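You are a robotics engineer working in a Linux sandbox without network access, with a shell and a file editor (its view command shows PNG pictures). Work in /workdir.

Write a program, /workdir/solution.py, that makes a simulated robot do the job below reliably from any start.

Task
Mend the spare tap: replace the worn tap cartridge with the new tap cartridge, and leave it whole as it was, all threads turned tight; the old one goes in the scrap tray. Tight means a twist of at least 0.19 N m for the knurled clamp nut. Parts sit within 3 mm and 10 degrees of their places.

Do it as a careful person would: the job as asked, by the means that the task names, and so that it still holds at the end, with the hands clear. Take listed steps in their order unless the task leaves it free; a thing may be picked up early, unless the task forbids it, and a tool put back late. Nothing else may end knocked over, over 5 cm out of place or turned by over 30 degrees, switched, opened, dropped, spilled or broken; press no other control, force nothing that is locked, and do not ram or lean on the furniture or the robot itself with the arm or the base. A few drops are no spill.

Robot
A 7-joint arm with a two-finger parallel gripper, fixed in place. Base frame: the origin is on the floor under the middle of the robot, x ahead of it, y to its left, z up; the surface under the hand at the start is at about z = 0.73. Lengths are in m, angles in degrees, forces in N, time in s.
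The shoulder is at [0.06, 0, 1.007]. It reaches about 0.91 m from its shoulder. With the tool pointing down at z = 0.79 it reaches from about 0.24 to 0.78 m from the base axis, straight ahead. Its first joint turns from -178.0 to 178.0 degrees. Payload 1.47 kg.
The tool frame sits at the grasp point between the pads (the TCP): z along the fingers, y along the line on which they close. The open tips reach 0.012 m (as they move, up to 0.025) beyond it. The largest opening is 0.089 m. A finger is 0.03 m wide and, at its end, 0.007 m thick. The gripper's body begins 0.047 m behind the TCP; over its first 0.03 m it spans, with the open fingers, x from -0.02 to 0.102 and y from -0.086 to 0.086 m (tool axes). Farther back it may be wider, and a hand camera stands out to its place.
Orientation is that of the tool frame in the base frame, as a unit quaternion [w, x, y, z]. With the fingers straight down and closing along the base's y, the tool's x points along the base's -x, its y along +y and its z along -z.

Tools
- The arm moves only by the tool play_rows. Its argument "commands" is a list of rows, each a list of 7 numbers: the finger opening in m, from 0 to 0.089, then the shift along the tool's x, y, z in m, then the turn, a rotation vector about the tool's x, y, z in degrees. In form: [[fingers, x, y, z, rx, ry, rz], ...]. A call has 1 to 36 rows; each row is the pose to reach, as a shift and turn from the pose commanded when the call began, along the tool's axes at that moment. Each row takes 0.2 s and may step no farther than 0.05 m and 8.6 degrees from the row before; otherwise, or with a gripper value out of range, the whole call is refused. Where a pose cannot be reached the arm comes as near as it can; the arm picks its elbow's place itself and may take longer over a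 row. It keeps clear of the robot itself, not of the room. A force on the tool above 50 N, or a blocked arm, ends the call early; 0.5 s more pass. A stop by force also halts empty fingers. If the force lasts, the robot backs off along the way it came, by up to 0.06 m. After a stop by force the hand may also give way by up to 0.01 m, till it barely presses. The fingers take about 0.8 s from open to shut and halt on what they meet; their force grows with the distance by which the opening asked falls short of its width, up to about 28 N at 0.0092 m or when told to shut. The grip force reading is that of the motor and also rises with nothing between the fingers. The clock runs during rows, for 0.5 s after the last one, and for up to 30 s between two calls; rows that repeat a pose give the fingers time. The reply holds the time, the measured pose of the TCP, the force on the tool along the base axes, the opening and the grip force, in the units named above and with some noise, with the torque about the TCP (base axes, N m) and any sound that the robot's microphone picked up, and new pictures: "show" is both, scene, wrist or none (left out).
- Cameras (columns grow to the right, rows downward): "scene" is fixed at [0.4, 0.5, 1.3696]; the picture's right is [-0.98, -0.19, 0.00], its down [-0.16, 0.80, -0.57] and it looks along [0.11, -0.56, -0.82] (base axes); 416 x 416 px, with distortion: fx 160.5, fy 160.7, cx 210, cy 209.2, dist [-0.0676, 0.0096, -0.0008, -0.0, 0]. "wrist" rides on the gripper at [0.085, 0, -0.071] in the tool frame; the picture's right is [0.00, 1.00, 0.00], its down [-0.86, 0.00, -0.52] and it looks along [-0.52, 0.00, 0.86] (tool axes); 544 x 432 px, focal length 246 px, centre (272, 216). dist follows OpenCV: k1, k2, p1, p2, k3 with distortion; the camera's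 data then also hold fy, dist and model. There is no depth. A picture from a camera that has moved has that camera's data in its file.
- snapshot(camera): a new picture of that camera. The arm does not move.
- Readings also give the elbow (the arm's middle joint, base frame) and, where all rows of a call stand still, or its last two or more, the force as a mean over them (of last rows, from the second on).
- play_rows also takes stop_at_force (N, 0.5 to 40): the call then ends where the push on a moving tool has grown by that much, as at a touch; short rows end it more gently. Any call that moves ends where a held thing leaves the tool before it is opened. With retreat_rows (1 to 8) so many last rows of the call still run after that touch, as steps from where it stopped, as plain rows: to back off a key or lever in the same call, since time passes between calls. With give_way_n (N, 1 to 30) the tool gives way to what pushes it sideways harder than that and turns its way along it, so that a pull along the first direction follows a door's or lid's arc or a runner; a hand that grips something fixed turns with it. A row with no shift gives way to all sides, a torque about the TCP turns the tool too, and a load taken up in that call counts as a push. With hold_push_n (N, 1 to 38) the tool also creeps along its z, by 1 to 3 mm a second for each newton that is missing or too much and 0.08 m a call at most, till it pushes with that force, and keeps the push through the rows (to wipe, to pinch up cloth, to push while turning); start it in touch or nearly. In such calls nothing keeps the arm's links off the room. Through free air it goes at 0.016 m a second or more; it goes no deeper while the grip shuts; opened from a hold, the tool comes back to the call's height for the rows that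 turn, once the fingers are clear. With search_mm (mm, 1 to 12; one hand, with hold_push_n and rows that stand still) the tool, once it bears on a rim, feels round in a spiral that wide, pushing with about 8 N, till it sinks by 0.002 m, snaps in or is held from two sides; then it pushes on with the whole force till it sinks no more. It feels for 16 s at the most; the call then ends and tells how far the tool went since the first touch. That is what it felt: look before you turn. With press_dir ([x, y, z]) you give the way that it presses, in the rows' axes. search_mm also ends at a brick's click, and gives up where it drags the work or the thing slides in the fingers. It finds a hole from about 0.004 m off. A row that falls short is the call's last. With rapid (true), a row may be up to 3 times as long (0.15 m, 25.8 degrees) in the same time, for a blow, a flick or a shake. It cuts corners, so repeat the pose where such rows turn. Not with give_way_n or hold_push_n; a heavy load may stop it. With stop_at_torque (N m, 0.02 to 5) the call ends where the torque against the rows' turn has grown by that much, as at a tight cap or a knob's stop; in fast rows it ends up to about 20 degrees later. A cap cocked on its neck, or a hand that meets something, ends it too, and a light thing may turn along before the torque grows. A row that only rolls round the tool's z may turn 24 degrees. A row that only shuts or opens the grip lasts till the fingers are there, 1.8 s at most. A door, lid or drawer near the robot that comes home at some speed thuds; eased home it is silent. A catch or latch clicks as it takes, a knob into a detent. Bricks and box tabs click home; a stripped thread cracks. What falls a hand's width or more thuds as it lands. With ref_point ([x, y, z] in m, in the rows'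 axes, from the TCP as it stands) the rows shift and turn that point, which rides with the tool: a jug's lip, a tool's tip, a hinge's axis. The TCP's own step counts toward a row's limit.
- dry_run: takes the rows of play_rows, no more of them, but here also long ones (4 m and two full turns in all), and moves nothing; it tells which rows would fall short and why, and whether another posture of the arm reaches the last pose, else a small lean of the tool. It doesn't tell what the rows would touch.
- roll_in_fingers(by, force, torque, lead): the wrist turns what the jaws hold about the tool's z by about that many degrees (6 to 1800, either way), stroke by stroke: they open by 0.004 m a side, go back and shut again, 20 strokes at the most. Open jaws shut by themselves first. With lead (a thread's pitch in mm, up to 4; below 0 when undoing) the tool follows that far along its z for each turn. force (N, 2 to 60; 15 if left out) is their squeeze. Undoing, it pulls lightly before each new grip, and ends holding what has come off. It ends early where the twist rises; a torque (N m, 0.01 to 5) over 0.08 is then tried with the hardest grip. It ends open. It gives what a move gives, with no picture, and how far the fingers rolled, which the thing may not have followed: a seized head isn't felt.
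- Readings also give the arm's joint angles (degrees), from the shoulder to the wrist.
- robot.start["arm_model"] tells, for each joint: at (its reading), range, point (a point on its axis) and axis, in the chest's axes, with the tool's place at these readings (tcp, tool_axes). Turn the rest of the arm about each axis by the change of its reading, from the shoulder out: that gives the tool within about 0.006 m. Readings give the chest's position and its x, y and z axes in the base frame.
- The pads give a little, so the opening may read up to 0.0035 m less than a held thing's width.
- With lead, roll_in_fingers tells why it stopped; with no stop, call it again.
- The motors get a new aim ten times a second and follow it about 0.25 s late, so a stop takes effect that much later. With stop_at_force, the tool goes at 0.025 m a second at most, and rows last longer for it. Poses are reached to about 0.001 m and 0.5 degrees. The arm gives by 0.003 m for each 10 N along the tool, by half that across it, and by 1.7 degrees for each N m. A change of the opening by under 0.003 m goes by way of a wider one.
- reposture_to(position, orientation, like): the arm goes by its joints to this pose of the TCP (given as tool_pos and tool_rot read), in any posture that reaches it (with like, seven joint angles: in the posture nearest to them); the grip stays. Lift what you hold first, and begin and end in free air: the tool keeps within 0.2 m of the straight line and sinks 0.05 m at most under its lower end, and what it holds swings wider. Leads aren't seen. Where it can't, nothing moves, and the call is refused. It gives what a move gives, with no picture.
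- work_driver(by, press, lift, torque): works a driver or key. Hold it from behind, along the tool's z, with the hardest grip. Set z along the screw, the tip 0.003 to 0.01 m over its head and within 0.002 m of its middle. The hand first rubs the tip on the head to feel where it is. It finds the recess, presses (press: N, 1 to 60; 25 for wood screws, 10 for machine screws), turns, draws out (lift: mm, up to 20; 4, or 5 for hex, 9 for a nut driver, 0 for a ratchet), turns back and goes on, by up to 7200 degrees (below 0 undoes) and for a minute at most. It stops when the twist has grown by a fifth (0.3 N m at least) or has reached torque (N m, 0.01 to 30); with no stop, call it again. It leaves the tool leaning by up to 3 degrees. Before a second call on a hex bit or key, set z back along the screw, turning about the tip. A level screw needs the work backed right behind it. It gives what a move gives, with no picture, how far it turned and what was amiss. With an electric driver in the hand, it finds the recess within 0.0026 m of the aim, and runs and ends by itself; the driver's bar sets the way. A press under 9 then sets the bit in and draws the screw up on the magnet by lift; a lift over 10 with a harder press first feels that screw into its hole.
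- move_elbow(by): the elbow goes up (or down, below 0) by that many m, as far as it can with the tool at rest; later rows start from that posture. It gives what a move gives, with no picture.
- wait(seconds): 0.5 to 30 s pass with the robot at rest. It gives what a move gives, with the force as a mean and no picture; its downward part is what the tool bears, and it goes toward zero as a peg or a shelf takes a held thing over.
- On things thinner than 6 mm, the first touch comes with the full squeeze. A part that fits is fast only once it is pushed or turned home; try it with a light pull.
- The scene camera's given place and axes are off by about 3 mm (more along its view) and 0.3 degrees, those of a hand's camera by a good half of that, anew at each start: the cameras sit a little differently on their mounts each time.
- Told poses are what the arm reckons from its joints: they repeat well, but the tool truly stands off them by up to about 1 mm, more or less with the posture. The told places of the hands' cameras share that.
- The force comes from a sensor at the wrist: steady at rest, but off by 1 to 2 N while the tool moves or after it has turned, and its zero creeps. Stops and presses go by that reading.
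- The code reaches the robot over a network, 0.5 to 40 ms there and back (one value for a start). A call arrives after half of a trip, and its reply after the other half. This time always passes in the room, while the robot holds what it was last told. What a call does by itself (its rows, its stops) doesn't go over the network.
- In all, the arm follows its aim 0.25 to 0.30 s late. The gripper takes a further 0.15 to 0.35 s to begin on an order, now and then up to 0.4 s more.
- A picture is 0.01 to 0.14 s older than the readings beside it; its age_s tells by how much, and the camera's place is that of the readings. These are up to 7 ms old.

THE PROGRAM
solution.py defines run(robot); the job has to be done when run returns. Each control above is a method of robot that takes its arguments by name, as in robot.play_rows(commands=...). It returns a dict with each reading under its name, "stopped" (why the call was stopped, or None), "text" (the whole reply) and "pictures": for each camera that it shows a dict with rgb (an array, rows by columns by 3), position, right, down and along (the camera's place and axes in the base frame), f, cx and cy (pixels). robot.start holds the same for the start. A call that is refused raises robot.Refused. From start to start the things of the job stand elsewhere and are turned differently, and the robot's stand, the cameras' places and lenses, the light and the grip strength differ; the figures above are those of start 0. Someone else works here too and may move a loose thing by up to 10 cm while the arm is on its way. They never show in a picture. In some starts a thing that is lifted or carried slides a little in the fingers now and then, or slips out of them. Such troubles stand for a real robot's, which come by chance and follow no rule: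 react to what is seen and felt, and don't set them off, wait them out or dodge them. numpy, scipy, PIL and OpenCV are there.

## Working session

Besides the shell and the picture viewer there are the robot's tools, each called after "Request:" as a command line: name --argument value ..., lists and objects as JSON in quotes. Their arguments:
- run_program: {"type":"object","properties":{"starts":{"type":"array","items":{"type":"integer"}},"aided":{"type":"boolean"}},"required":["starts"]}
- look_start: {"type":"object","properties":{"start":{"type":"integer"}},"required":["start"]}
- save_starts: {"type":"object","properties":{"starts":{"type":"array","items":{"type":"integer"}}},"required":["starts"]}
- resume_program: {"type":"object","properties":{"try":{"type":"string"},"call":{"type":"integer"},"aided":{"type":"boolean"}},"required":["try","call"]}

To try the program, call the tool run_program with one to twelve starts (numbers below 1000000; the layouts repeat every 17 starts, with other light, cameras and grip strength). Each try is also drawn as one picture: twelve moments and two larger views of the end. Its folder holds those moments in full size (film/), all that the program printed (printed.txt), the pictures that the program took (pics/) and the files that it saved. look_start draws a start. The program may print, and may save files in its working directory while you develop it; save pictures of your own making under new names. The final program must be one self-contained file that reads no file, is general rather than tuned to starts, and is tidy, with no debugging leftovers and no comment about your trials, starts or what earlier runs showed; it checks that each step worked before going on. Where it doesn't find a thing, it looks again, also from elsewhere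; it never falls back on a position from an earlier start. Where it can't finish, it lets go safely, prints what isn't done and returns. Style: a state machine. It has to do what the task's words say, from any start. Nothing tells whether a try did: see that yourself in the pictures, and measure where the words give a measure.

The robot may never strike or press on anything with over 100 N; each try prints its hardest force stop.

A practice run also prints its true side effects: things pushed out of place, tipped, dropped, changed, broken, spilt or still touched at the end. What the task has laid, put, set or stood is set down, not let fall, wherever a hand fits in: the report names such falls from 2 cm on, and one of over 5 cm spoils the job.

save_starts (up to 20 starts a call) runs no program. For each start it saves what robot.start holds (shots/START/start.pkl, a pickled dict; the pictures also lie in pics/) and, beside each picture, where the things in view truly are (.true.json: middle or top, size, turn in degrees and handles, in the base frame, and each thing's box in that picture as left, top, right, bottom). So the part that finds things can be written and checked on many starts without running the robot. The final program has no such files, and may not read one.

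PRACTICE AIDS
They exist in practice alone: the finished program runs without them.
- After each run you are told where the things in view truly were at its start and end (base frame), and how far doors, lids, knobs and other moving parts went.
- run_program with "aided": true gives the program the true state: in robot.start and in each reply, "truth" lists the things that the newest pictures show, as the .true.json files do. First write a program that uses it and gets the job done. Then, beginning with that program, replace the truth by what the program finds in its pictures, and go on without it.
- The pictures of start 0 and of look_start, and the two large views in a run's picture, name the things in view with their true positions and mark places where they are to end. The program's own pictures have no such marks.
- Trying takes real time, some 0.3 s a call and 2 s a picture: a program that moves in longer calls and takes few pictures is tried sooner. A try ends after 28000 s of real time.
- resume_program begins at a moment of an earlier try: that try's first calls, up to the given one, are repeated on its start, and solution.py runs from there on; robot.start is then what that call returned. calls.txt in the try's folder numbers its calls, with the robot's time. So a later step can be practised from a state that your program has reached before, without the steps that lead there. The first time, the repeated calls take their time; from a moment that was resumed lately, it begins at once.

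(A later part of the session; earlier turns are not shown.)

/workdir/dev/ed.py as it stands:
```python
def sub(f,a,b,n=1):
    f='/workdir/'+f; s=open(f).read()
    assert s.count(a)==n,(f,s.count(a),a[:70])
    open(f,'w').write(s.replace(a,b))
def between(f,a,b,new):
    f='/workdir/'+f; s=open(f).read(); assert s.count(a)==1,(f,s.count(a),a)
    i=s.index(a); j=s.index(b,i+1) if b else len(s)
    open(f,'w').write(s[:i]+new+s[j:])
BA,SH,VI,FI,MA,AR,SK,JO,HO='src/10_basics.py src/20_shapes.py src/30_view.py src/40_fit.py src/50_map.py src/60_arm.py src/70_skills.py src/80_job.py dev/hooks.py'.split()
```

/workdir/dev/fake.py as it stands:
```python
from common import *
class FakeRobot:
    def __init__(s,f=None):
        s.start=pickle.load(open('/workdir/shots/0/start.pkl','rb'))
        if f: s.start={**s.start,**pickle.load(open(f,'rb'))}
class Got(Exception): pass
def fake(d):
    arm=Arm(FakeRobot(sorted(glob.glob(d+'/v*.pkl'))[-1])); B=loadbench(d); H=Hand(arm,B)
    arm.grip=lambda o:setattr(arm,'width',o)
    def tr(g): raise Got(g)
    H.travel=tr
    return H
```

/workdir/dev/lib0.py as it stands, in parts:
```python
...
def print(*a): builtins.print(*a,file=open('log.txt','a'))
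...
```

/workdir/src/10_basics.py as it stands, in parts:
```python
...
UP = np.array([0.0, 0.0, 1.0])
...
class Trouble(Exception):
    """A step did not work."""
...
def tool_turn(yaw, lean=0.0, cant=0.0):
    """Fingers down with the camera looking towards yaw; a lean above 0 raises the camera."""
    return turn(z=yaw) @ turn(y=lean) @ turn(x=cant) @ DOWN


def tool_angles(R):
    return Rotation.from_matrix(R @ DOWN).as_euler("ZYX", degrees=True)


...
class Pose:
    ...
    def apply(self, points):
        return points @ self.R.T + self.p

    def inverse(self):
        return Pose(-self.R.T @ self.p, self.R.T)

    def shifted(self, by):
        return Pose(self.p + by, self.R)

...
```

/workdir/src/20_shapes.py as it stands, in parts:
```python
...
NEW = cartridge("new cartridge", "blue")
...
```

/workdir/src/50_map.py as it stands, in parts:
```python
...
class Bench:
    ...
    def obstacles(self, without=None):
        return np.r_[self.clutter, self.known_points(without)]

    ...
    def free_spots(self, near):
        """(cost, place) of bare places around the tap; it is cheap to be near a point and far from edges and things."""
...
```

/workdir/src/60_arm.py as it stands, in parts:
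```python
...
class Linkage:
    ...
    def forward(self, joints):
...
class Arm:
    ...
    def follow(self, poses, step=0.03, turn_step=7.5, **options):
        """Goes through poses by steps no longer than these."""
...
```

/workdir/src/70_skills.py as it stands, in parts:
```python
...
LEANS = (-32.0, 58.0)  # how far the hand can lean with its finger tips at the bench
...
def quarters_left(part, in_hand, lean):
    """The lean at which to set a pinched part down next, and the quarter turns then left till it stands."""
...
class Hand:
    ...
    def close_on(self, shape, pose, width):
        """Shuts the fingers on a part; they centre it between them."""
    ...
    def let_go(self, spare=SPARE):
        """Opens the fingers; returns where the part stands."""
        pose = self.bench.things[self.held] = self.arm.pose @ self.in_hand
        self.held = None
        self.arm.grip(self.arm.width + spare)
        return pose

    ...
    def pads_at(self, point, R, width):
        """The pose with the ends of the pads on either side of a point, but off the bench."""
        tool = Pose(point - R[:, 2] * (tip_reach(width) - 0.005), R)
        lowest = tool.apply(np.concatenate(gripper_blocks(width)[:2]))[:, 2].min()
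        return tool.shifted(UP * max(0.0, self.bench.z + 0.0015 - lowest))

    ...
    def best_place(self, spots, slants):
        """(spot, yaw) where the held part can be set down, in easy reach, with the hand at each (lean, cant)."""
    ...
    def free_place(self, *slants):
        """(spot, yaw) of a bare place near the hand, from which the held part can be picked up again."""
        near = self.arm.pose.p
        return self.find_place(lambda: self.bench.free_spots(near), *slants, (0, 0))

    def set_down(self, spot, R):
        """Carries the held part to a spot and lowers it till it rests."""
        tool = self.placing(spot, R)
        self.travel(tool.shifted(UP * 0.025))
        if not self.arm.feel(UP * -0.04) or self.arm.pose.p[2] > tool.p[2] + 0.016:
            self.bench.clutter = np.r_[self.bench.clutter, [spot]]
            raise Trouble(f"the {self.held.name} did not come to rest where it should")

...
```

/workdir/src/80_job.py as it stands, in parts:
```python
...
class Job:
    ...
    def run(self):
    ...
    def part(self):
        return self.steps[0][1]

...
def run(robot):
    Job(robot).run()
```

```bash
cd /workdir; cat > /tmp/e9.py <<'EOF'
import sys; sys.path.insert(0,'/workdir/dev')
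from ed import *
between(SK,'''        if abs(self.in_hand.R[1, 2]) < 0.3:''','''    def tip_over''','''        if abs(self.in_hand.R[1, 2]) < 0.3 and (self.pinched is part.pinches[0] or not quarters_left(part, self.in_hand, lean)[1]):
            return self.upend()
        spot, yaw = self.free_place((lean, cant))
        self.set_down(spot, tool_turn(yaw, lean, cant))
        return self.let_go(0.012)

    def upend(self):
        """Stands the pinched part on its foot, a quarter turn at a time, never quite letting it free."""
        part, (middle, _, width) = self.held, self.held.pinches[0]
        while True:
            lean, left = quarters_left(part, self.in_hand, tool_angles(self.arm.pose.R)[1])
            leans = [lean, LEANS[left < 0]] if left else [lean]
            spot, yaw = self.free_place(*[(angle, 0) for angle in leans])
            self.set_down(spot, tool_turn(yaw, lean))
            if not left:
                return self.let_go()
            pose = self.let_go(0.008)
            swing = [self.pads_at(pose.apply(np.array(middle)), tool_turn(yaw, angle), width) for angle in np.linspace(*leans, 19)]
            if self.arm.follow([tool.shifted(UP * 0.002) for tool in swing], stop_at_force=12):
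                raise Trouble("the hand met something while it leaned over")
            self.close_on(part, pose, width)
            self.pinched = part.pinches[0]

''')
EOF
python /tmp/e9.py; cat > /tmp/a.py <<'EOF'
from fake import *
import cProfile,pstats
H=fake('/workdir/runs/019_start13'); H.held=NEW; H.arm.width=.025; H.bench.things.pop(NEW,None); lean=50
T=H.pads_at(np.array([0,0,.73+0.025]),tool_turn(0,lean),.025); H.in_hand=T.inverse()@Pose(UP*.73)
print(len(H.bench.obstacles()),len(H.bench.free_spots(H.bench.tap.p)))
cProfile.run('H.best_place(H.bench.free_spots(H.bench.tap.p),[(lean,0),(0,0)])','/tmp/p'); pstats.Stats('/tmp/p').sort_stats('cumtime').print_stats(10)
m=H.arm.linkage; print(m.at,m.range.T); j=np.zeros(7); print(m.forward(j))
EOF
dev/py /tmp/a.py | cut -c1-150
```

```text
8323 426
Wed Dec 23 15:06:17 2026    /tmp/p

         3436317 function calls (3429899 primitive calls) in 18.615 seconds

   Ordered by: cumulative time
   List reduced from 247 to 10 due to restriction <10>

   ncalls  tottime  percall  cumtime  percall filename:lineno(function)
        1    0.000    0.000   18.680   18.680 {built-in method builtins.exec}
        1    0.001    0.001   18.680   18.680 <string>:1(<module>)
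        1    0.009    0.009   18.674   18.674 <string>:1234(best_place)
        1    0.009    0.009   18.577   18.577 <string>:955(cheapest)
     1945    0.022    0.000   18.564    0.010 <string>:1240(extra)
     1945    0.065    0.000   17.763    0.009 <string>:999(awkwardness)
18439/12037    0.023    0.000    8.994    0.001 {built-in method builtins.min}
     8536    0.042    0.000    8.978    0.001 <string>:1005(<genexpr>)
     6402    0.053    0.000    8.920    0.001 <string>:992(clearance)
    12804    1.873    0.000    8.749    0.001 <string>:723(gap)


[  85.41  -53.51  -44.51  114.59  -35.85  105.81 -136.04] [[-175. -116. -175.   -3. -175.  -95. -175.]
 [ 175.  118.  175.  181.  175.  178.  175.]]
(Pose(p=array([-0.0408, -0.    ,  1.8894]), R=array([[-1.    ,  0.0001,  0.0002],
       [-0.0001, -1.    ,  0.    ],
       [ 0.0002,  0.    ,  1.    ]])), array([[ 0.0601,  0.    ,  1.007 ],
       [ 0.0601,  0.    ,  1.007 ],
       [ 0.0602,  0.    ,  1.3   ],
       [ 0.1126, -0.0001,  1.3   ],
       [ 0.0352, -0.    ,  1.6426],
       [ 0.0352, -0.    ,  1.6426],
       [-0.0408, -0.    ,  1.7396]]), array([[ 0.    ,  0.    ,  1.    ],
       [ 0.0001,  1.    ,  0.    ],
       [ 0.    ,  0.    ,  1.    ],
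       [ 0.0001,  1.    , -0.    ],
       [ 0.0001,  0.    ,  1.    ],
       [-0.    ,  1.    , -0.0001],
       [ 0.0002,  0.    ,  1.    ]]))
```

```bash
cd /workdir; grep -n "def upend" -A20 src/70_skills.py; grep -n "def awkwardness" -A24 src/70_skills.py
```

```text
339:    def upend(self):
340-        """Stands the pinched part on its foot, a quarter turn at a time, never quite letting it free."""
341-        part, (middle, _, width) = self.held, self.held.pinches[0]
342-        while True:
343-            lean, left = quarters_left(part, self.in_hand, tool_angles(self.arm.pose.R)[1])
344-            leans = [lean, LEANS[left < 0]] if left else [lean]
345-            spot, yaw = self.free_place(*[(angle, 0) for angle in leans])
346-            self.set_down(spot, tool_turn(yaw, lean))
347-            if not left:
348-                return self.let_go()
349-            pose = self.let_go(0.008)
350-            swing = [self.pads_at(pose.apply(np.array(middle)), tool_turn(yaw, angle), width) for angle in np.linspace(*leans, 19)]
351-            if self.arm.follow([tool.shifted(UP * 0.002) for tool in swing], stop_at_force=12):
352-                raise Trouble("the hand met something while it leaned over")
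353-            self.close_on(part, pose, width)
354-            self.pinched = part.pinches[0]
355-
356-    def tip_over(self):
357-        """Sets a handle that was pinched on its side down well past its balance, so that it settles upright."""
358-        cant = max((-58, 58), key=lambda angle: (tool_turn(0, 0, angle) @ self.in_hand.R)[2, 2])
359-        lean = min(range(-30, 60, 5), key=lambda angle: abs((tool_turn(0, angle, cant) @ self.in_hand.R)[2, 0]))
56:    def awkwardness(self, tools, obstacles, opening, limit):
57-        """0 for poses with room to spare, above them too; infinite where that cost would pass the limit."""
58-        cost, linkage = 0.0, self.arm.linkage
59-        if any(flat_distance(linkage.within_reach(tool).p, tool.p) > 0.03 for tool in tools):
60-            return np.inf
61-        for tool in tools:
62-            gap = min(self.clearance(tool.shifted(UP * rise), obstacles, opening) for rise in (0, 0.025, 0.05))
63-            cost += np.interp(gap, [-0.01, 0, 0.002, 0.006, 0.014, 0.022], [5 * CRAMPED, CRAMPED, 6, 1.6, 0.4, 0])
64-            cost += sum(CRAMPED * ramp(flat_distance(tool.p, other.p), 0.03, 0.01) * ramp(np.sum(tool.R * other.R), 2.7, 2.95)
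65-                        for other in self.balked)
66-            if cost > limit or self.bench.past_wall(tool.apply(hand_shape(round(opening, 3)).points)):
67-                return np.inf
68-        for tool in tools:
69-            cost += max(linkage.strain(tool.shifted(UP * rise)) for rise in (0, 0.06))
70-            if cost > limit:
71-                return np.inf
72-            if tool.tilt < 170:
73-                forearm = linkage.forearm(tool)
74-                if min(cKDTree(forearm).query(obstacles)[0].min(), forearm[:, 2].min() - self.bench.z) < 0.075:
75-                    return np.inf
76-        return cost
77-
78-    def lowest_clear(self, tool, obstacles, margin=0.018):
79-        """The pose, drawn off the wall and raised till the hand and what it holds are clear of everything."""
80-        points = tool.apply(hand_shape(round(self.arm.width, 3)).points)
```

```bash
cd /workdir && wc -l src/*.py && cat dev/build && cat src/10_basics.py src/20_shapes.py
```

```text
  105 src/10_basics.py
  145 src/20_shapes.py
   91 src/30_view.py
  244 src/40_fit.py
  172 src/50_map.py
  186 src/60_arm.py
  378 src/70_skills.py
  397 src/80_job.py
 1718 total
#!/bin/bash
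cd /workdir; cat src/*.py "$@" > solution.py; python -c "import solution"
"""Mend the spare tap: swap its worn cartridge for the new one and put it together again.

The job is a state machine (class Job, at the end). Before it come, in this order: the
parts' shapes, the hand camera, fitting shapes to pictures, the map of the bench, the arm,
and the skills that the states use. Lengths are in m and angles in degrees.
"""
from dataclasses import dataclass, field
from enum import Enum, auto
from functools import cached_property, lru_cache

import cv2
import numpy as np
from scipy import ndimage
from scipy.optimize import least_squares
from scipy.spatial import ConvexHull, cKDTree
from scipy.spatial.transform import Rotation

MM = 0.001
UP = np.array([0.0, 0.0, 1.0])
DOWN = np.diag([-1.0, 1.0, -1.0])
WIDE = 0.088


class Trouble(Exception):
    """A step did not work."""


class Slipped(Trouble):
    """The held part has left the fingers."""


class Lost(Trouble):
    """A thing was looked for all along the bench in vain."""


# ---------------------------------------------------------------- geometry

def ramp(x, zero, one):
    return np.clip((x - zero) / (one - zero), 0, 1)


def wrap(angle):
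    return (angle + 180.0) % 360.0 - 180.0


def heading(angle):
    return np.array([np.cos(np.radians(angle)), np.sin(np.radians(angle)), 0.0])


def bearing(v):
    return float(np.degrees(np.arctan2(v[1], v[0])))


def flat_distance(a, b):
    return float(np.hypot(a[0] - b[0], a[1] - b[1]))


def at_height(p, z):
    return np.array([p[0], p[1], z])


def turn(x=0.0, y=0.0, z=0.0):
    """The matrix of a rotation vector."""
    return cv2.Rodrigues(np.radians([x, y, z]))[0]


def turn_vector(R):
    return Rotation.from_matrix(R).as_rotvec(degrees=True)


def tool_turn(yaw, lean=0.0, cant=0.0):
    """Fingers down with the camera looking towards yaw; a lean above 0 raises the camera."""
    return turn(z=yaw) @ turn(y=lean) @ turn(x=cant) @ DOWN


def tool_angles(R):
    return Rotation.from_matrix(R @ DOWN).as_euler("ZYX", degrees=True)


@dataclass
class Pose:
    p: np.ndarray
    R: np.ndarray = field(default_factory=lambda: np.eye(3))

    def apply(self, points):
        return points @ self.R.T + self.p

    def inverse(self):
        return Pose(-self.R.T @ self.p, self.R.T)

    def shifted(self, by):
        return Pose(self.p + by, self.R)

    def __matmul__(self, other):
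        return Pose(self.apply(other.p), self.R @ other.R)

    @property
    def yaw(self):
        return bearing(self.R[:, 0])

    @property
    def tilt(self):
        return float(np.degrees(np.arccos(np.clip(self.R[2, 2], -1, 1))))


# ---------------------------------------------------------------- shapes (outlines given in mm)

def box(xs, ys, zs):
    return np.array([[x, y, z] for x in xs for y in ys for z in zs], float) * MM


def ring(radius, z, count=36):
    a = np.linspace(0, 2 * np.pi, count, endpoint=False)
    return np.stack([radius * np.cos(a), radius * np.sin(a), np.full(count, z)], axis=1) * MM


def lathe(*profile):
    return np.concatenate([ring(radius, z) for radius, z in profile])


def rounded(x, y, radius, z):
    """A level rectangle with round corners, from its half sizes."""
    return (box((radius - x, x - radius), (radius - y, y - radius), [z])[:, None] + ring(radius, 0, 16)).reshape(-1, 3)


def thinned(points, spacing):
    return points[np.unique(np.round(points / spacing), axis=0, return_index=True)[1]]


def faces(block):
    return np.unique(ConvexHull(block).equations.round(5), axis=0)


def outside_by(solids, points):
    """About how far points lie outside some convex solids, given by their faces; below 0 inside."""
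    return np.min([(points @ planes[:, :3].T + planes[:, 3]).max(axis=1) for planes in solids], axis=0)


@dataclass(eq=False)
class Shape:
    """A thing in its own frame: origin at its foot, z up its axis, x towards its lever, key or spout."""
    name: str
    colour: str
    pieces: list  # convex, the main one first
    width: float = 0.0
    holes: tuple = ()  # (radius, height, +1 if it faces up or -1)
    round: bool = False
    hollow: bool = False
    rests: tuple = ()  # turns about x and y in which it can lie when it has fallen
    grip: tuple = ()  # (height of the TCP, width) for a grip from above
    pinches: tuple = ()  # (point, closing lines, width) of the grips for when it has fallen, the main one first
    settles: float = 4.0  # from how far off upright it rocks onto its foot
    seat: float = 0.0  # height of its foot over the bench when it is fitted
    entry: float = 0.0  # how far over its seat it first meets the tap

    @cached_property
    def points(self):
        return np.concatenate(self.pieces)

    @cached_property
    def height(self):
        return float(self.points[:, 2].max())

    @cached_property
    def middle(self):
        return UP * self.pieces[0][:, 2].max() / 2

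    @cached_property
    def solids(self):
        return [faces(piece) for piece in self.pieces]

    @cached_property
    def filling(self):
        """Points inside the pieces that have the thing's colour."""
        return np.concatenate([piece.mean(axis=0) * (1 - share) + share * piece[::len(piece) // 14 + 1]
                               for piece in self.pieces[:2] for share in (0.45, 0.8)])

    @cached_property
    def skin(self):
        """Points all over its surface, about 6 mm apart."""
        shares = np.array([(i, j, 24 - i - j) for i in range(25) for j in range(25 - i)]) / 24
        hulls = [ConvexHull(piece) for piece in self.pieces]
        walls = [hull.points[hull.simplices[abs(hull.equations[:, 2]) * self.hollow < 0.9]] for hull in hulls]
        return thinned((shares @ np.concatenate(walls)).reshape(-1, 3), 0.006)


ACROSS, ALONG, SIDEWAYS = [heading(angle) for angle in range(0, 180, 15)], [UP], [heading(90)]


def cartridge(name, colour):
    body, collar = lathe((12.3, 0), (12.3, 35.5)), lathe((8.7, 35.5), (8.7, 46))
    stem = box((-3.9, 3.9), (-3.9, 3.9), (46, 67.7))
    return Shape(name, colour, [body, collar, stem], width=0.025, rests=((0, 90),),
                 pinches=(((0, 0, 0.025), ACROSS, 0.025), ((0, 0, 0.008), ACROSS, 0.025),
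                          ((0, 0, 0.064), ACROSS, 0.009), ((0, 0, 0.034), ALONG, 0.068)),
                 settles=8, grip=(0.073, 0.008), seat=0.078, entry=0.024)


HANDLE = Shape("handle", "black", [lathe((19.6, 0), (19.8, 23.6), (18, 26)), box((0, 77.4), (-7.6, 7.6), (19, 23.8))],
               width=0.040, rests=((0, 180), (90, 9), (-90, 9)),
               pinches=(((0.038, 0, 0.0215), SIDEWAYS, 0.015), ((0.038, 0, 0.0215), ALONG, 0.005),
                        ((0, 0, 0.013), ACROSS, 0.040), ((0, 0, 0.013), ALONG, 0.026)),
               grip=(0.028, 0.040), seat=0.130, entry=0.016)
COVER = Shape("cover", "grey", [lathe((24.3, 0), (24.5, 28), (22.5, 33), (15, 36))],
              width=0.049, holes=((9.8, 35.8, 1), (21.4, 0, -1)), round=True, rests=((0, 90), (0, 180)),
              pinches=(((0, 0, 0.019), ACROSS, 0.049), ((0, 0, 0.018), ALONG, 0.036)),
              settles=32, grip=(0.030, 0.049), seat=0.088, entry=0.030)
NUT = Shape("clamp nut", "brass", [lathe((20.8, 0), (20.9, 26.2), (20, 27))],
            width=0.042, holes=((9.3, 27, 1), (16.8, 0, -1)), round=True, rests=((0, 90), (0, 180)),
            pinches=(((0, 0, 0.019), ACROSS, 0.042), ((0, 0, 0.0135), ALONG, 0.027)),
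            settles=32, grip=(0.028, 0.042), seat=0.091, entry=0.011)
WORN = cartridge("worn cartridge", "brown")
NEW = cartridge("new cartridge", "blue")
TRAY = Shape("scrap tray", "red", [np.r_[rounded(51, 41, 8, 0), rounded(53.8, 43.8, 10, 24)]], width=0.1, hollow=True)
TAP = Shape("tap", "grey", [lathe((23, 0), (23, 88), (16, 102)), box((-42, 42), (-42, 42), (0, 12)),
                            np.r_[box([20], (-9, 9), (36, 58)), box([100], (-8, 8), (54, 77))]])
LEAFLET = Shape("leaflet", "white", [np.r_[box((2, -200), (-210, 210), [0]), box((-154, -166), (-210, 210), [270])]],
                width=0.42)
LEAFLET_SLOPE = 0.577  # how far its face leans back for each metre of height
TAP_HEIGHT = HANDLE.seat + HANDLE.height
TRAY_FLOOR = 0.004
DOTS = np.array([[0, -0.0039, HANDLE.height], [0, 0.0039, HANDLE.height]])  # red and blue, on the handle
KEY = box([14.5], (-1, 1), (12, 15, 18))  # red, on the cartridge
PITCH, THREAD_TURNS = 0.0015, 4
TIGHT = 0.19  # N m


def tip_reach(opening):
    """How far the finger tips stand beyond the TCP: they swing on arcs."""
    return float(np.sqrt(0.055 ** 2 - (opening / 2 - 0.009) ** 2) - 0.030)


def gripper_blocks(opening):
    """Convex blocks, in the tool frame, of the pads, the knuckles and the palm."""
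    tip, gap = tip_reach(opening) / MM, opening / 2 / MM
    pad = np.r_[box((-15, 15), (gap, gap + 7), [tip]), box((-16, 16), (gap, gap + 16), [tip - 36])]
    joint = np.r_[box((-16, 16), (gap, gap + 17), [tip - 36]), box((-16, 16), (gap, gap + 34), [tip - 58])]
    links = np.r_[box((-16, 16), (gap, gap + 40), [tip - 60]), box((-16, 16), (10, 58), [-91])]
    palm = np.r_[box((-24, 24), (-54, 54), [-47]), box((-28, 28), (-56, 56), [-77])]
    return [block * [1, side, 1] for block in (pad, joint, links) for side in (1, -1)] + [palm]


@lru_cache(maxsize=None)
def hand_shape(opening):
    body = np.r_[box((-28, 28), (-56, 56), [-77]), box((-42, 42), (-56, 56), (-100, -150))]
    camera = np.r_[box((60, 104), (-24, 24), [-58]), box((30, 117), (-24, 24), (-78, -150))]
    wrist = lathe((46, -150), (46, -290))[::3]
    return Shape("hand", "black", gripper_blocks(opening) + [body, camera, wrist])
```

```bash
cd /workdir && cat src/30_view.py src/40_fit.py
```

```text
# ---------------------------------------------------------------- the hand camera

def sample(image, uv):
    """Bilinear values of an image at points of shape (..., 2); 0 outside it."""
    flat = uv.reshape(-1, 2)
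    grid = np.zeros((len(flat) // 256 + 1, 256, 2), np.float32)
    grid.reshape(-1, 2)[:len(flat)] = flat
    values = cv2.remap(image, grid, None, cv2.INTER_LINEAR)
    return values.reshape(-1, *image.shape[2:])[:len(flat)].reshape(uv.shape[:-1] + image.shape[2:])


class View:
    """A picture of the hand camera, scaled so that the bench is about white."""

    def __init__(self, picture, tool, opening, mount):
        self.tool = tool
        axes = np.array([picture["right"], picture["down"], picture["along"]], float)
        self.told = Pose(np.array(picture["position"], float), axes.T)
        self.camera = self.told @ mount
        self.f = float(picture["f"])
        self.centre = np.array([picture["cx"], picture["cy"]], float) - 0.5
        raw = cv2.GaussianBlur(picture["rgb"].astype(np.float32), (0, 0), 0.7)
        self.clear = self.unhidden(raw.shape[:2], opening)
        pixels = raw[::3, ::3][self.clear[::3, ::3] > 0]
        light = pixels.min(axis=1)
        low, high = np.percentile(light, [65, 90])
        self.rgb = raw / np.median(pixels[(light >= low) & (light <= high)], axis=0).clip(1)
        self.colours = {}

    def unhidden(self, size, opening):
        """1 where the gripper is not in the way."""
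        clear = np.ones(size, np.uint8)
        for block in gripper_blocks(opening):
            uv = self.project(self.tool.apply(block))
            cv2.fillConvexPoly(clear, cv2.convexHull(np.round(uv).astype(np.int32)), 0)
        return cv2.erode(clear, np.ones((9, 9), np.uint8), borderValue=0).astype(np.float32)

    def scale(self, points):
        """Pixels for each metre at these points."""
        return self.f / np.maximum((points - self.camera.p) @ self.camera.R[:, 2], 0.005)

    def project(self, points):
        return (points - self.camera.p) @ self.camera.R[:, :2] * self.scale(points)[..., None] + self.centre

    def shows(self, points):
        """The share of the points that lie in the picture, clear of the gripper."""
        return float(sample(self.clear, self.project(points)).mean())

    def on_level(self, uv, z):
        """Where the rays through these pixels meet the height z."""
        xy = (np.asarray(uv, float) - self.centre) / self.f
        ray = xy @ self.camera.R[:, :2].T + self.camera.R[:, 2]
        return self.camera.p + ray * ((z - self.camera.p[2]) / np.minimum(ray[..., 2], -1e-3))[..., None]

    def colour(self, name):
        """How well each pixel, from 0 to 1, matches one of the job's colours."""
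        if name not in self.colours:
            r, g, b = np.moveaxis(np.log(self.rgb + 0.05), -1, 0)
            light = self.rgb.mean(axis=2)
            around = cv2.blur(cv2.dilate(cv2.blur(light, (9, 9)), np.ones((61, 61))), (41, 41))
            light = light / around.clip(0.8, 1.1)
            plain = ramp(np.maximum(abs(r - g), abs(g - b)), 0.2, 0.1)
            tests = {
                "red": lambda: ramp(r - g, 0.35, 0.6) * ramp(g - b, 0.45, 0.25),
                "blue": lambda: ramp(b - r, 0.2, 0.42),
                "brass": lambda: ramp(g - b, 0.3, 0.55) * ramp(r - g, 0.55, 0.4),
                "brown": lambda: (ramp(r - b, 0.12, 0.25) * ramp(r - g, 0.4, 0.27) * ramp(g - b, 0.6, 0.35)
                                  * ramp(light, 0.85, 0.65)),
                "black": lambda: plain * ramp(light, 0.48, 0.33),
                "grey": lambda: plain * ramp(r - b, 0.14, 0.0) * ramp(light, 0.75, 0.6) * ramp(light, 0.15, 0.32),
                "white": lambda: ramp(abs(r - b), 0.35, 0.2) * ramp(light, 0.55, 0.8),
            }
            self.colours[name] = (tests[name]() * self.clear).astype(np.float32)
        return self.colours[name]

    def dot_pairs(self):
        """Pixel places (red, blue) of neighbouring dots, as on top of the handle."""
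        r, g, b = np.moveaxis(self.rgb, -1, 0)
        dots = []
        for excess in (r - np.maximum(g, b), b - r):
            strong = (excess / (self.rgb.mean(axis=2) + 0.1) > 0.28) & (self.clear > 0)
            count, labels, stats, _ = cv2.connectedComponentsWithStats(strong.astype(np.uint8))
            dots.append([])
            for i in range(1, count):
                x, y, w, h, area = stats[i]
                if 5 <= area <= 700 and area > 0.45 * w * h:
                    weight = excess[y:y + h, x:x + w] * (labels[y:y + h, x:x + w] == i)
                    row, column = ndimage.center_of_mass(ramp(weight / weight.max(), 0.3, 0.7))
                    dots[-1].append((np.array([x + column, y + row]), max(w, h)))
        return [np.array([red, blue]) for red, a in dots[0] for blue, b in dots[1]
                if np.linalg.norm(red - blue) < a + b + 2 and 0.4 < a / b < 2.5]


# ---------------------------------------------------------------- fitting shapes to pictures

SLIDING = np.array([1, 1, 0, 0, 0, 1])
LEVEL = np.array([1, 1, 1, 0, 0, 1])
LOOSE = np.ones(6)
SPREAD = np.random.default_rng(0).uniform(-1, 1, (900, 6))


def sliding(shape, pose):
    """The directions in which a thing on the bench can be seen to have moved: the turn of a round outline cannot."""
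    return SLIDING * ([1] * 5 + [shape in (HANDLE, TRAY) or 1 < pose.tilt < 179])


def hull_sides(uv):
    """Corner numbers of a convex hull and the outward normal of the side after each."""
    order = cv2.convexHull(uv.astype(np.float32), returnPoints=False)[:, 0]
    side = np.roll(uv[order], -1, axis=0) - uv[order]
    length = np.linalg.norm(side, axis=1).clip(1e-9)
    return order, side[:, ::-1] * [1, -1] / length[:, None], length


def outline(shape, pose, view):
    """The edges that a view should show: points on the shape, picture normals, and which are rims of holes."""
    pictured = [view.project(pose.apply(piece)) for piece in shape.pieces]
    hulls = [hull_sides(uv) for uv in pictured]
    spacing = max(1.5, sum(hull[2].sum() for hull in hulls) / 90)
    points, normals, inner = [], [], []
    for i, (piece, (order, outward, length)) in enumerate(zip(shape.pieces, hulls)):
        ends = np.cumsum(length)
        along = np.arange(min(spacing, ends[-1]) / 2, ends[-1], spacing)
        side = np.searchsorted(ends, along)
        share = ((ends[side] - along) / length[side])[:, None]
        spots = share * piece[order[side]] + (1 - share) * piece[np.roll(order, -1)[side]]
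        uv, seen = view.project(pose.apply(spots)) + 0.5 * outward[side], np.ones(len(side), bool)
        for j, (corners, facing, _) in enumerate(hulls):
            if j != i:
                seen &= (uv @ facing.T - (pictured[j][corners] * facing).sum(axis=1)).max(axis=1) > 0
        points.append(spots[seen])
        normals.append(outward[side][seen])
    outer = sum(map(len, points))
    eye = pose.inverse().apply(view.camera.p)
    for radius, z, facing in shape.holes:
        if facing * (eye[2] - z * MM) > 0.25 * np.linalg.norm(eye):
            rim = ring(radius, z, 24)
            uv = view.project(pose.apply(rim))
            side = np.roll(uv, -1, axis=0) - np.roll(uv, 1, axis=0)
            points.append(rim)
            normals.append(side[:, ::-1] * [1, -1] / np.linalg.norm(side, axis=1, keepdims=True))
    points, normals = np.concatenate(points), np.concatenate(normals)
    seen = sample(view.clear, view.project(pose.apply(points))) > 0.99
    return points[seen], normals[seen], (np.arange(len(points)) >= outer)[seen]


class Edges:
    """The edges that a view shows along the normals of a shape's outline, within some reach of it."""

    def __init__(self, shape, pose, view, reach):
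        points, normals, inner = outline(shape, pose, view)
        world, middle = pose.apply(points), pose.apply(shape.middle)
        uv = view.project(world)
        by_shift = ((view.project(world[:, None] + MM * np.eye(3)) - uv[:, None]) * normals[:, None]).sum(axis=2)
        self.flow = np.hstack([by_shift, np.radians(np.cross((world - middle) / MM, by_shift))])
        self.reach = float(np.clip(reach * view.scale(middle), 2, 50))
        steps = np.arange(-np.ceil(self.reach) - 2, np.ceil(self.reach) + 3)
        lines = uv[:, None] + steps[None, :, None] * normals[:, None]
        rgb, tint = sample(view.rgb, lines), sample(view.colour(shape.colour), lines)
        slope = np.linalg.norm(rgb[:, 2:] - rgb[:, :-2], axis=2)
        before, here, after = slope[:, :-2], slope[:, 1:-1], slope[:, 2:]
        contrast = here / (rgb[:, 2:-2].mean(axis=2) + 0.25)
        colour_ends = np.where(inner[:, None], 1, tint[:, :-4] - tint[:, 4:])
        self.clearness = ((here >= before) * (here > after) * contrast / (contrast + 0.1) * ramp(contrast, 0.03, 0.1)
                          * (0.6 + 0.4 * colour_ends))
        self.offsets = steps[2:-2] + np.clip((after - before) / (4 * here - 2 * (before + after)).clip(1e-6), -0.5, 0.5)

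    def nearest(self):
        """For each outline point: how many pixels off its likeliest edge lies, and how clear that is."""
        best = np.argmax(self.clearness * np.exp(-0.7 * (self.offsets / self.reach) ** 2), axis=1)
        return self.offsets[np.arange(len(best)), best], self.clearness[np.arange(len(best)), best]

    def votes(self, moves):
        """How much edge the outline would meet after each of these moves."""
        spread = ndimage.maximum_filter1d(self.clearness, 2 * int(self.reach / 10) + 1, axis=1)
        spread = np.pad(ndimage.gaussian_filter1d(spread, max(0.6, self.reach / 15), axis=1), ((0, 0), (1, 1)))
        at = np.clip(np.rint(self.flow @ moves.T) + spread.shape[1] // 2, 0, spread.shape[1] - 1).astype(int)
        return np.take_along_axis(spread, at, axis=1).sum(axis=0)


def moved(shape, pose, move):
    """A pose after a shift (mm) and a turn about the thing's middle."""
    middle, R = pose.apply(shape.middle), turn(*move[3:])
    return Pose(middle + move[:3] * MM + R @ (pose.p - middle), R @ pose.R)


def align(shape, pose, views, free, shift, angle):
    """The move of a pose, within a shift (mm) and an angle, that meets most edges."""
    moves = SPREAD * free * np.repeat([shift, angle], 3)
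    votes = sum(Edges(shape, pose, view, 1.5 * shift * MM).votes(moves) for view in views)
    return moved(shape, pose, moves[np.argmax(votes - 0.01 * abs(moves).sum(axis=1))])


def refine(shape, pose, views, free=SLIDING, reaches=(4, 2.5, 1.5, 1, 1)):
    """Moves a pose in its free directions till its outline lies on the pictures' edges."""
    for reach in reaches:
        edges = [Edges(shape, pose, view, reach * MM) for view in views]
        flow = np.concatenate([e.flow for e in edges]) * free
        wanted, trust = np.concatenate([e.nearest() for e in edges], axis=1)
        spread = np.concatenate([np.full(len(e.flow), e.reach / 4) for e in edges])
        weight = trust
        for _ in range(4):
            move = np.linalg.solve(flow.T @ (weight[:, None] * flow) + 0.05 * np.eye(6), flow.T @ (weight * wanted))
            weight = trust / (1 + ((flow @ move - wanted) / spread) ** 2)
        pose = moved(shape, pose, move)
    return pose


def showing(shape, pose, views, count=4):
    """The views that show a thing best."""
    body = pose.apply(shape.filling)
    views = [view for view in views if view.shows(body) > 0.7]
    return sorted(views, key=lambda view: np.linalg.norm(view.camera.p - pose.p))[:count]


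def agreement(shape, pose, views):
    """How well edges and colour bear a pose out, from 0 to about 0.8."""
    scores = []
    for view in showing(shape, pose, views):
        body = pose.apply(shape.filling)
        edges = Edges(shape, pose, view, 1.5 * MM)
        offsets, clearness = edges.nearest()
        met = (clearness * np.exp(-(1.7 * offsets / edges.reach) ** 2)).sum() / max(len(offsets), 10)
        fill = sample(view.colour(shape.colour), view.project(body)).mean() / view.shows(body)
        scores.append(met * (0.4 + 0.6 * ramp(fill, 0.1, 0.7)))
    return float(np.mean(scores)) if scores else 0.0


def likely_places(shape, views, grid, count):
    """The points of a grid at which the views agree on a patch of the thing's colour and size."""
    total, seen = np.zeros(len(grid)), np.zeros(len(grid))
    circle = ring(shape.width / MM, 0, 8)[:, :2]
    for view in views:
        uv, around = view.project(grid), view.scale(grid)[:, None, None] * circle
        core, inner, outer = (sample(view.colour(shape.colour), uv[:, None] + k * around).mean(axis=1)
                              for k in (0.2, 0.4, 0.9))
        total += (core + inner) / 2 - 0.8 * outer
        seen += sample(view.clear, uv)
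    strength, places = total / (seen + 0.5), []
    while len(places) < count and strength.max(initial=0) > 0.08:
        places.append(grid[strength.argmax()])
        strength[np.linalg.norm(grid - places[-1], axis=1) < 0.6 * shape.width] = 0
    return places


def resting(shape, R, middle, floor=None):
    """A pose with the thing's middle at, or with a floor over, a point."""
    p = middle - R @ shape.middle
    return Pose(p if floor is None else at_height(p, floor - (shape.points @ R[2]).min()), R)


def attitudes(shape, fallen=False, leaning=False):
    """Turns in which a thing may stand, lie or lean."""
    for x, y in ((0, 0),) + shape.rests * fallen + ((0, 45), (0, 135)) * leaning:
        for yaw in range(0, 360, 360 if shape.round and y % 180 == 0 else 24):
            yield turn(z=yaw) @ turn(y=y) @ turn(x=x)


def best_fit(shape, views, starts, free):
    """(agreement, pose) of the best fit from these first guesses."""
    fits = []
    for pose in starts:
        near = showing(shape, pose, views, 3)
        if near:
            pose = align(shape, align(shape, pose, near, free, 14, 14), near, free, 6, 10)
            pose = refine(shape, pose, near, free, (3,))
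            fits.append((agreement(shape, pose, near), pose, showing(shape, pose, views) or near))
    fits.sort(key=lambda fit: -fit[0])
    poses = [refine(shape, pose, near, free) for _, pose, near in fits[:4]]
    return max(((agreement(shape, pose, views), pose) for pose in poses), key=lambda fit: fit[0], default=(0.0, None))


def right_way_round(shape, pose, views):
    """A round part's pose, turned end for end if the rims of its two openings show better that way."""
    def rim_contrast(guess):
        total = 0.0
        for view in showing(shape, guess, views):
            eye = guess.inverse().apply(view.camera.p) - shape.middle
            for radius, z, facing in shape.holes:
                inner, outer = (sample(view.rgb, view.project(guess.apply(ring(radius + k, z)))) for k in (-1.2, 1.2))
                contrast = np.linalg.norm(outer - inner, axis=1) / ((inner + outer).mean(axis=1) + 0.5)
                total += np.median(contrast) * ramp((facing * eye[2] - shape.middle[2]) / np.linalg.norm(eye), 0.1, 0.5)
        return total

    flipped = resting(shape, pose.R @ turn(x=180), pose.apply(shape.middle))
    return flipped if rim_contrast(flipped) > 1.2 * rim_contrast(pose) else pose


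def level_grid(middle, radius, heights, step=0.006):
    ticks = np.arange(-radius, radius + step / 2, step)
    grid = np.stack(np.meshgrid(middle[0] + ticks, middle[1] + ticks, heights), axis=-1).reshape(-1, 3)
    return grid[np.linalg.norm(grid[:, :2] - middle[:2], axis=1) <= radius]


def key_direction(pose, views):
    """The way that a standing cartridge's red key faces, or None if no view shows it."""
    yaws = np.arange(0, 360, 3)
    redness = np.zeros(len(yaws))
    for view in views:
        facing = ramp(abs(wrap(yaws - bearing(view.camera.p - pose.p))), 85, 70)
        keys = np.array([Pose(pose.p, turn(z=yaw)).apply(KEY) for yaw in yaws])
        r, g, b = np.moveaxis(np.log(sample(view.rgb, view.project(keys)) + 0.05), -1, 0)
        redness += facing * ramp(r - np.maximum(g, b), 0.12, 0.45).mean(axis=1)
    if redness.max() < 0.25:
        return None
    off = wrap(yaws - yaws[redness.argmax()])
    return float(yaws[redness.argmax()] + np.average(off, weights=redness * (abs(off) < 25)))


def calibrate(views, handle):
    """The camera's mount and the handle's pose, from its dots seen all round at a known height."""
    sightings = []
    for view in views:
        expected = view.project(handle.apply(DOTS))
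        reach = 0.02 * view.scale(handle.p)
        pairs = [pair for pair in view.dot_pairs() if np.linalg.norm((pair - expected).mean(axis=0)) < reach]
        if pairs:
            sightings.append((view, min(pairs, key=lambda pair: np.linalg.norm(np.diff(pair - expected, axis=0)))))
    if len(sightings) < 4:
        raise Trouble("the dots on the handle are not seen")

    def unpack(x):
        return Pose(x[:3] * MM, turn(*x[3:6])), Pose(handle.p + at_height(x[6:8] * MM, 0), turn(z=handle.yaw + x[8]))

    def misses(x):
        mount, pose = unpack(x)
        for view, _ in sightings:
            view.camera = view.told @ mount
        pixels = [(view.project(pose.apply(DOTS)) - pair).ravel() for view, pair in sightings]
        return np.r_[np.concatenate(pixels) / 0.3, x[:3] / 2, x[3:6] / 0.2]

    result = least_squares(misses, np.zeros(9), loss="soft_l1", f_scale=2)
    if np.median(abs(result.fun)) > 2:
        raise Trouble("the views of the handle do not agree")
    return unpack(result.x)
```

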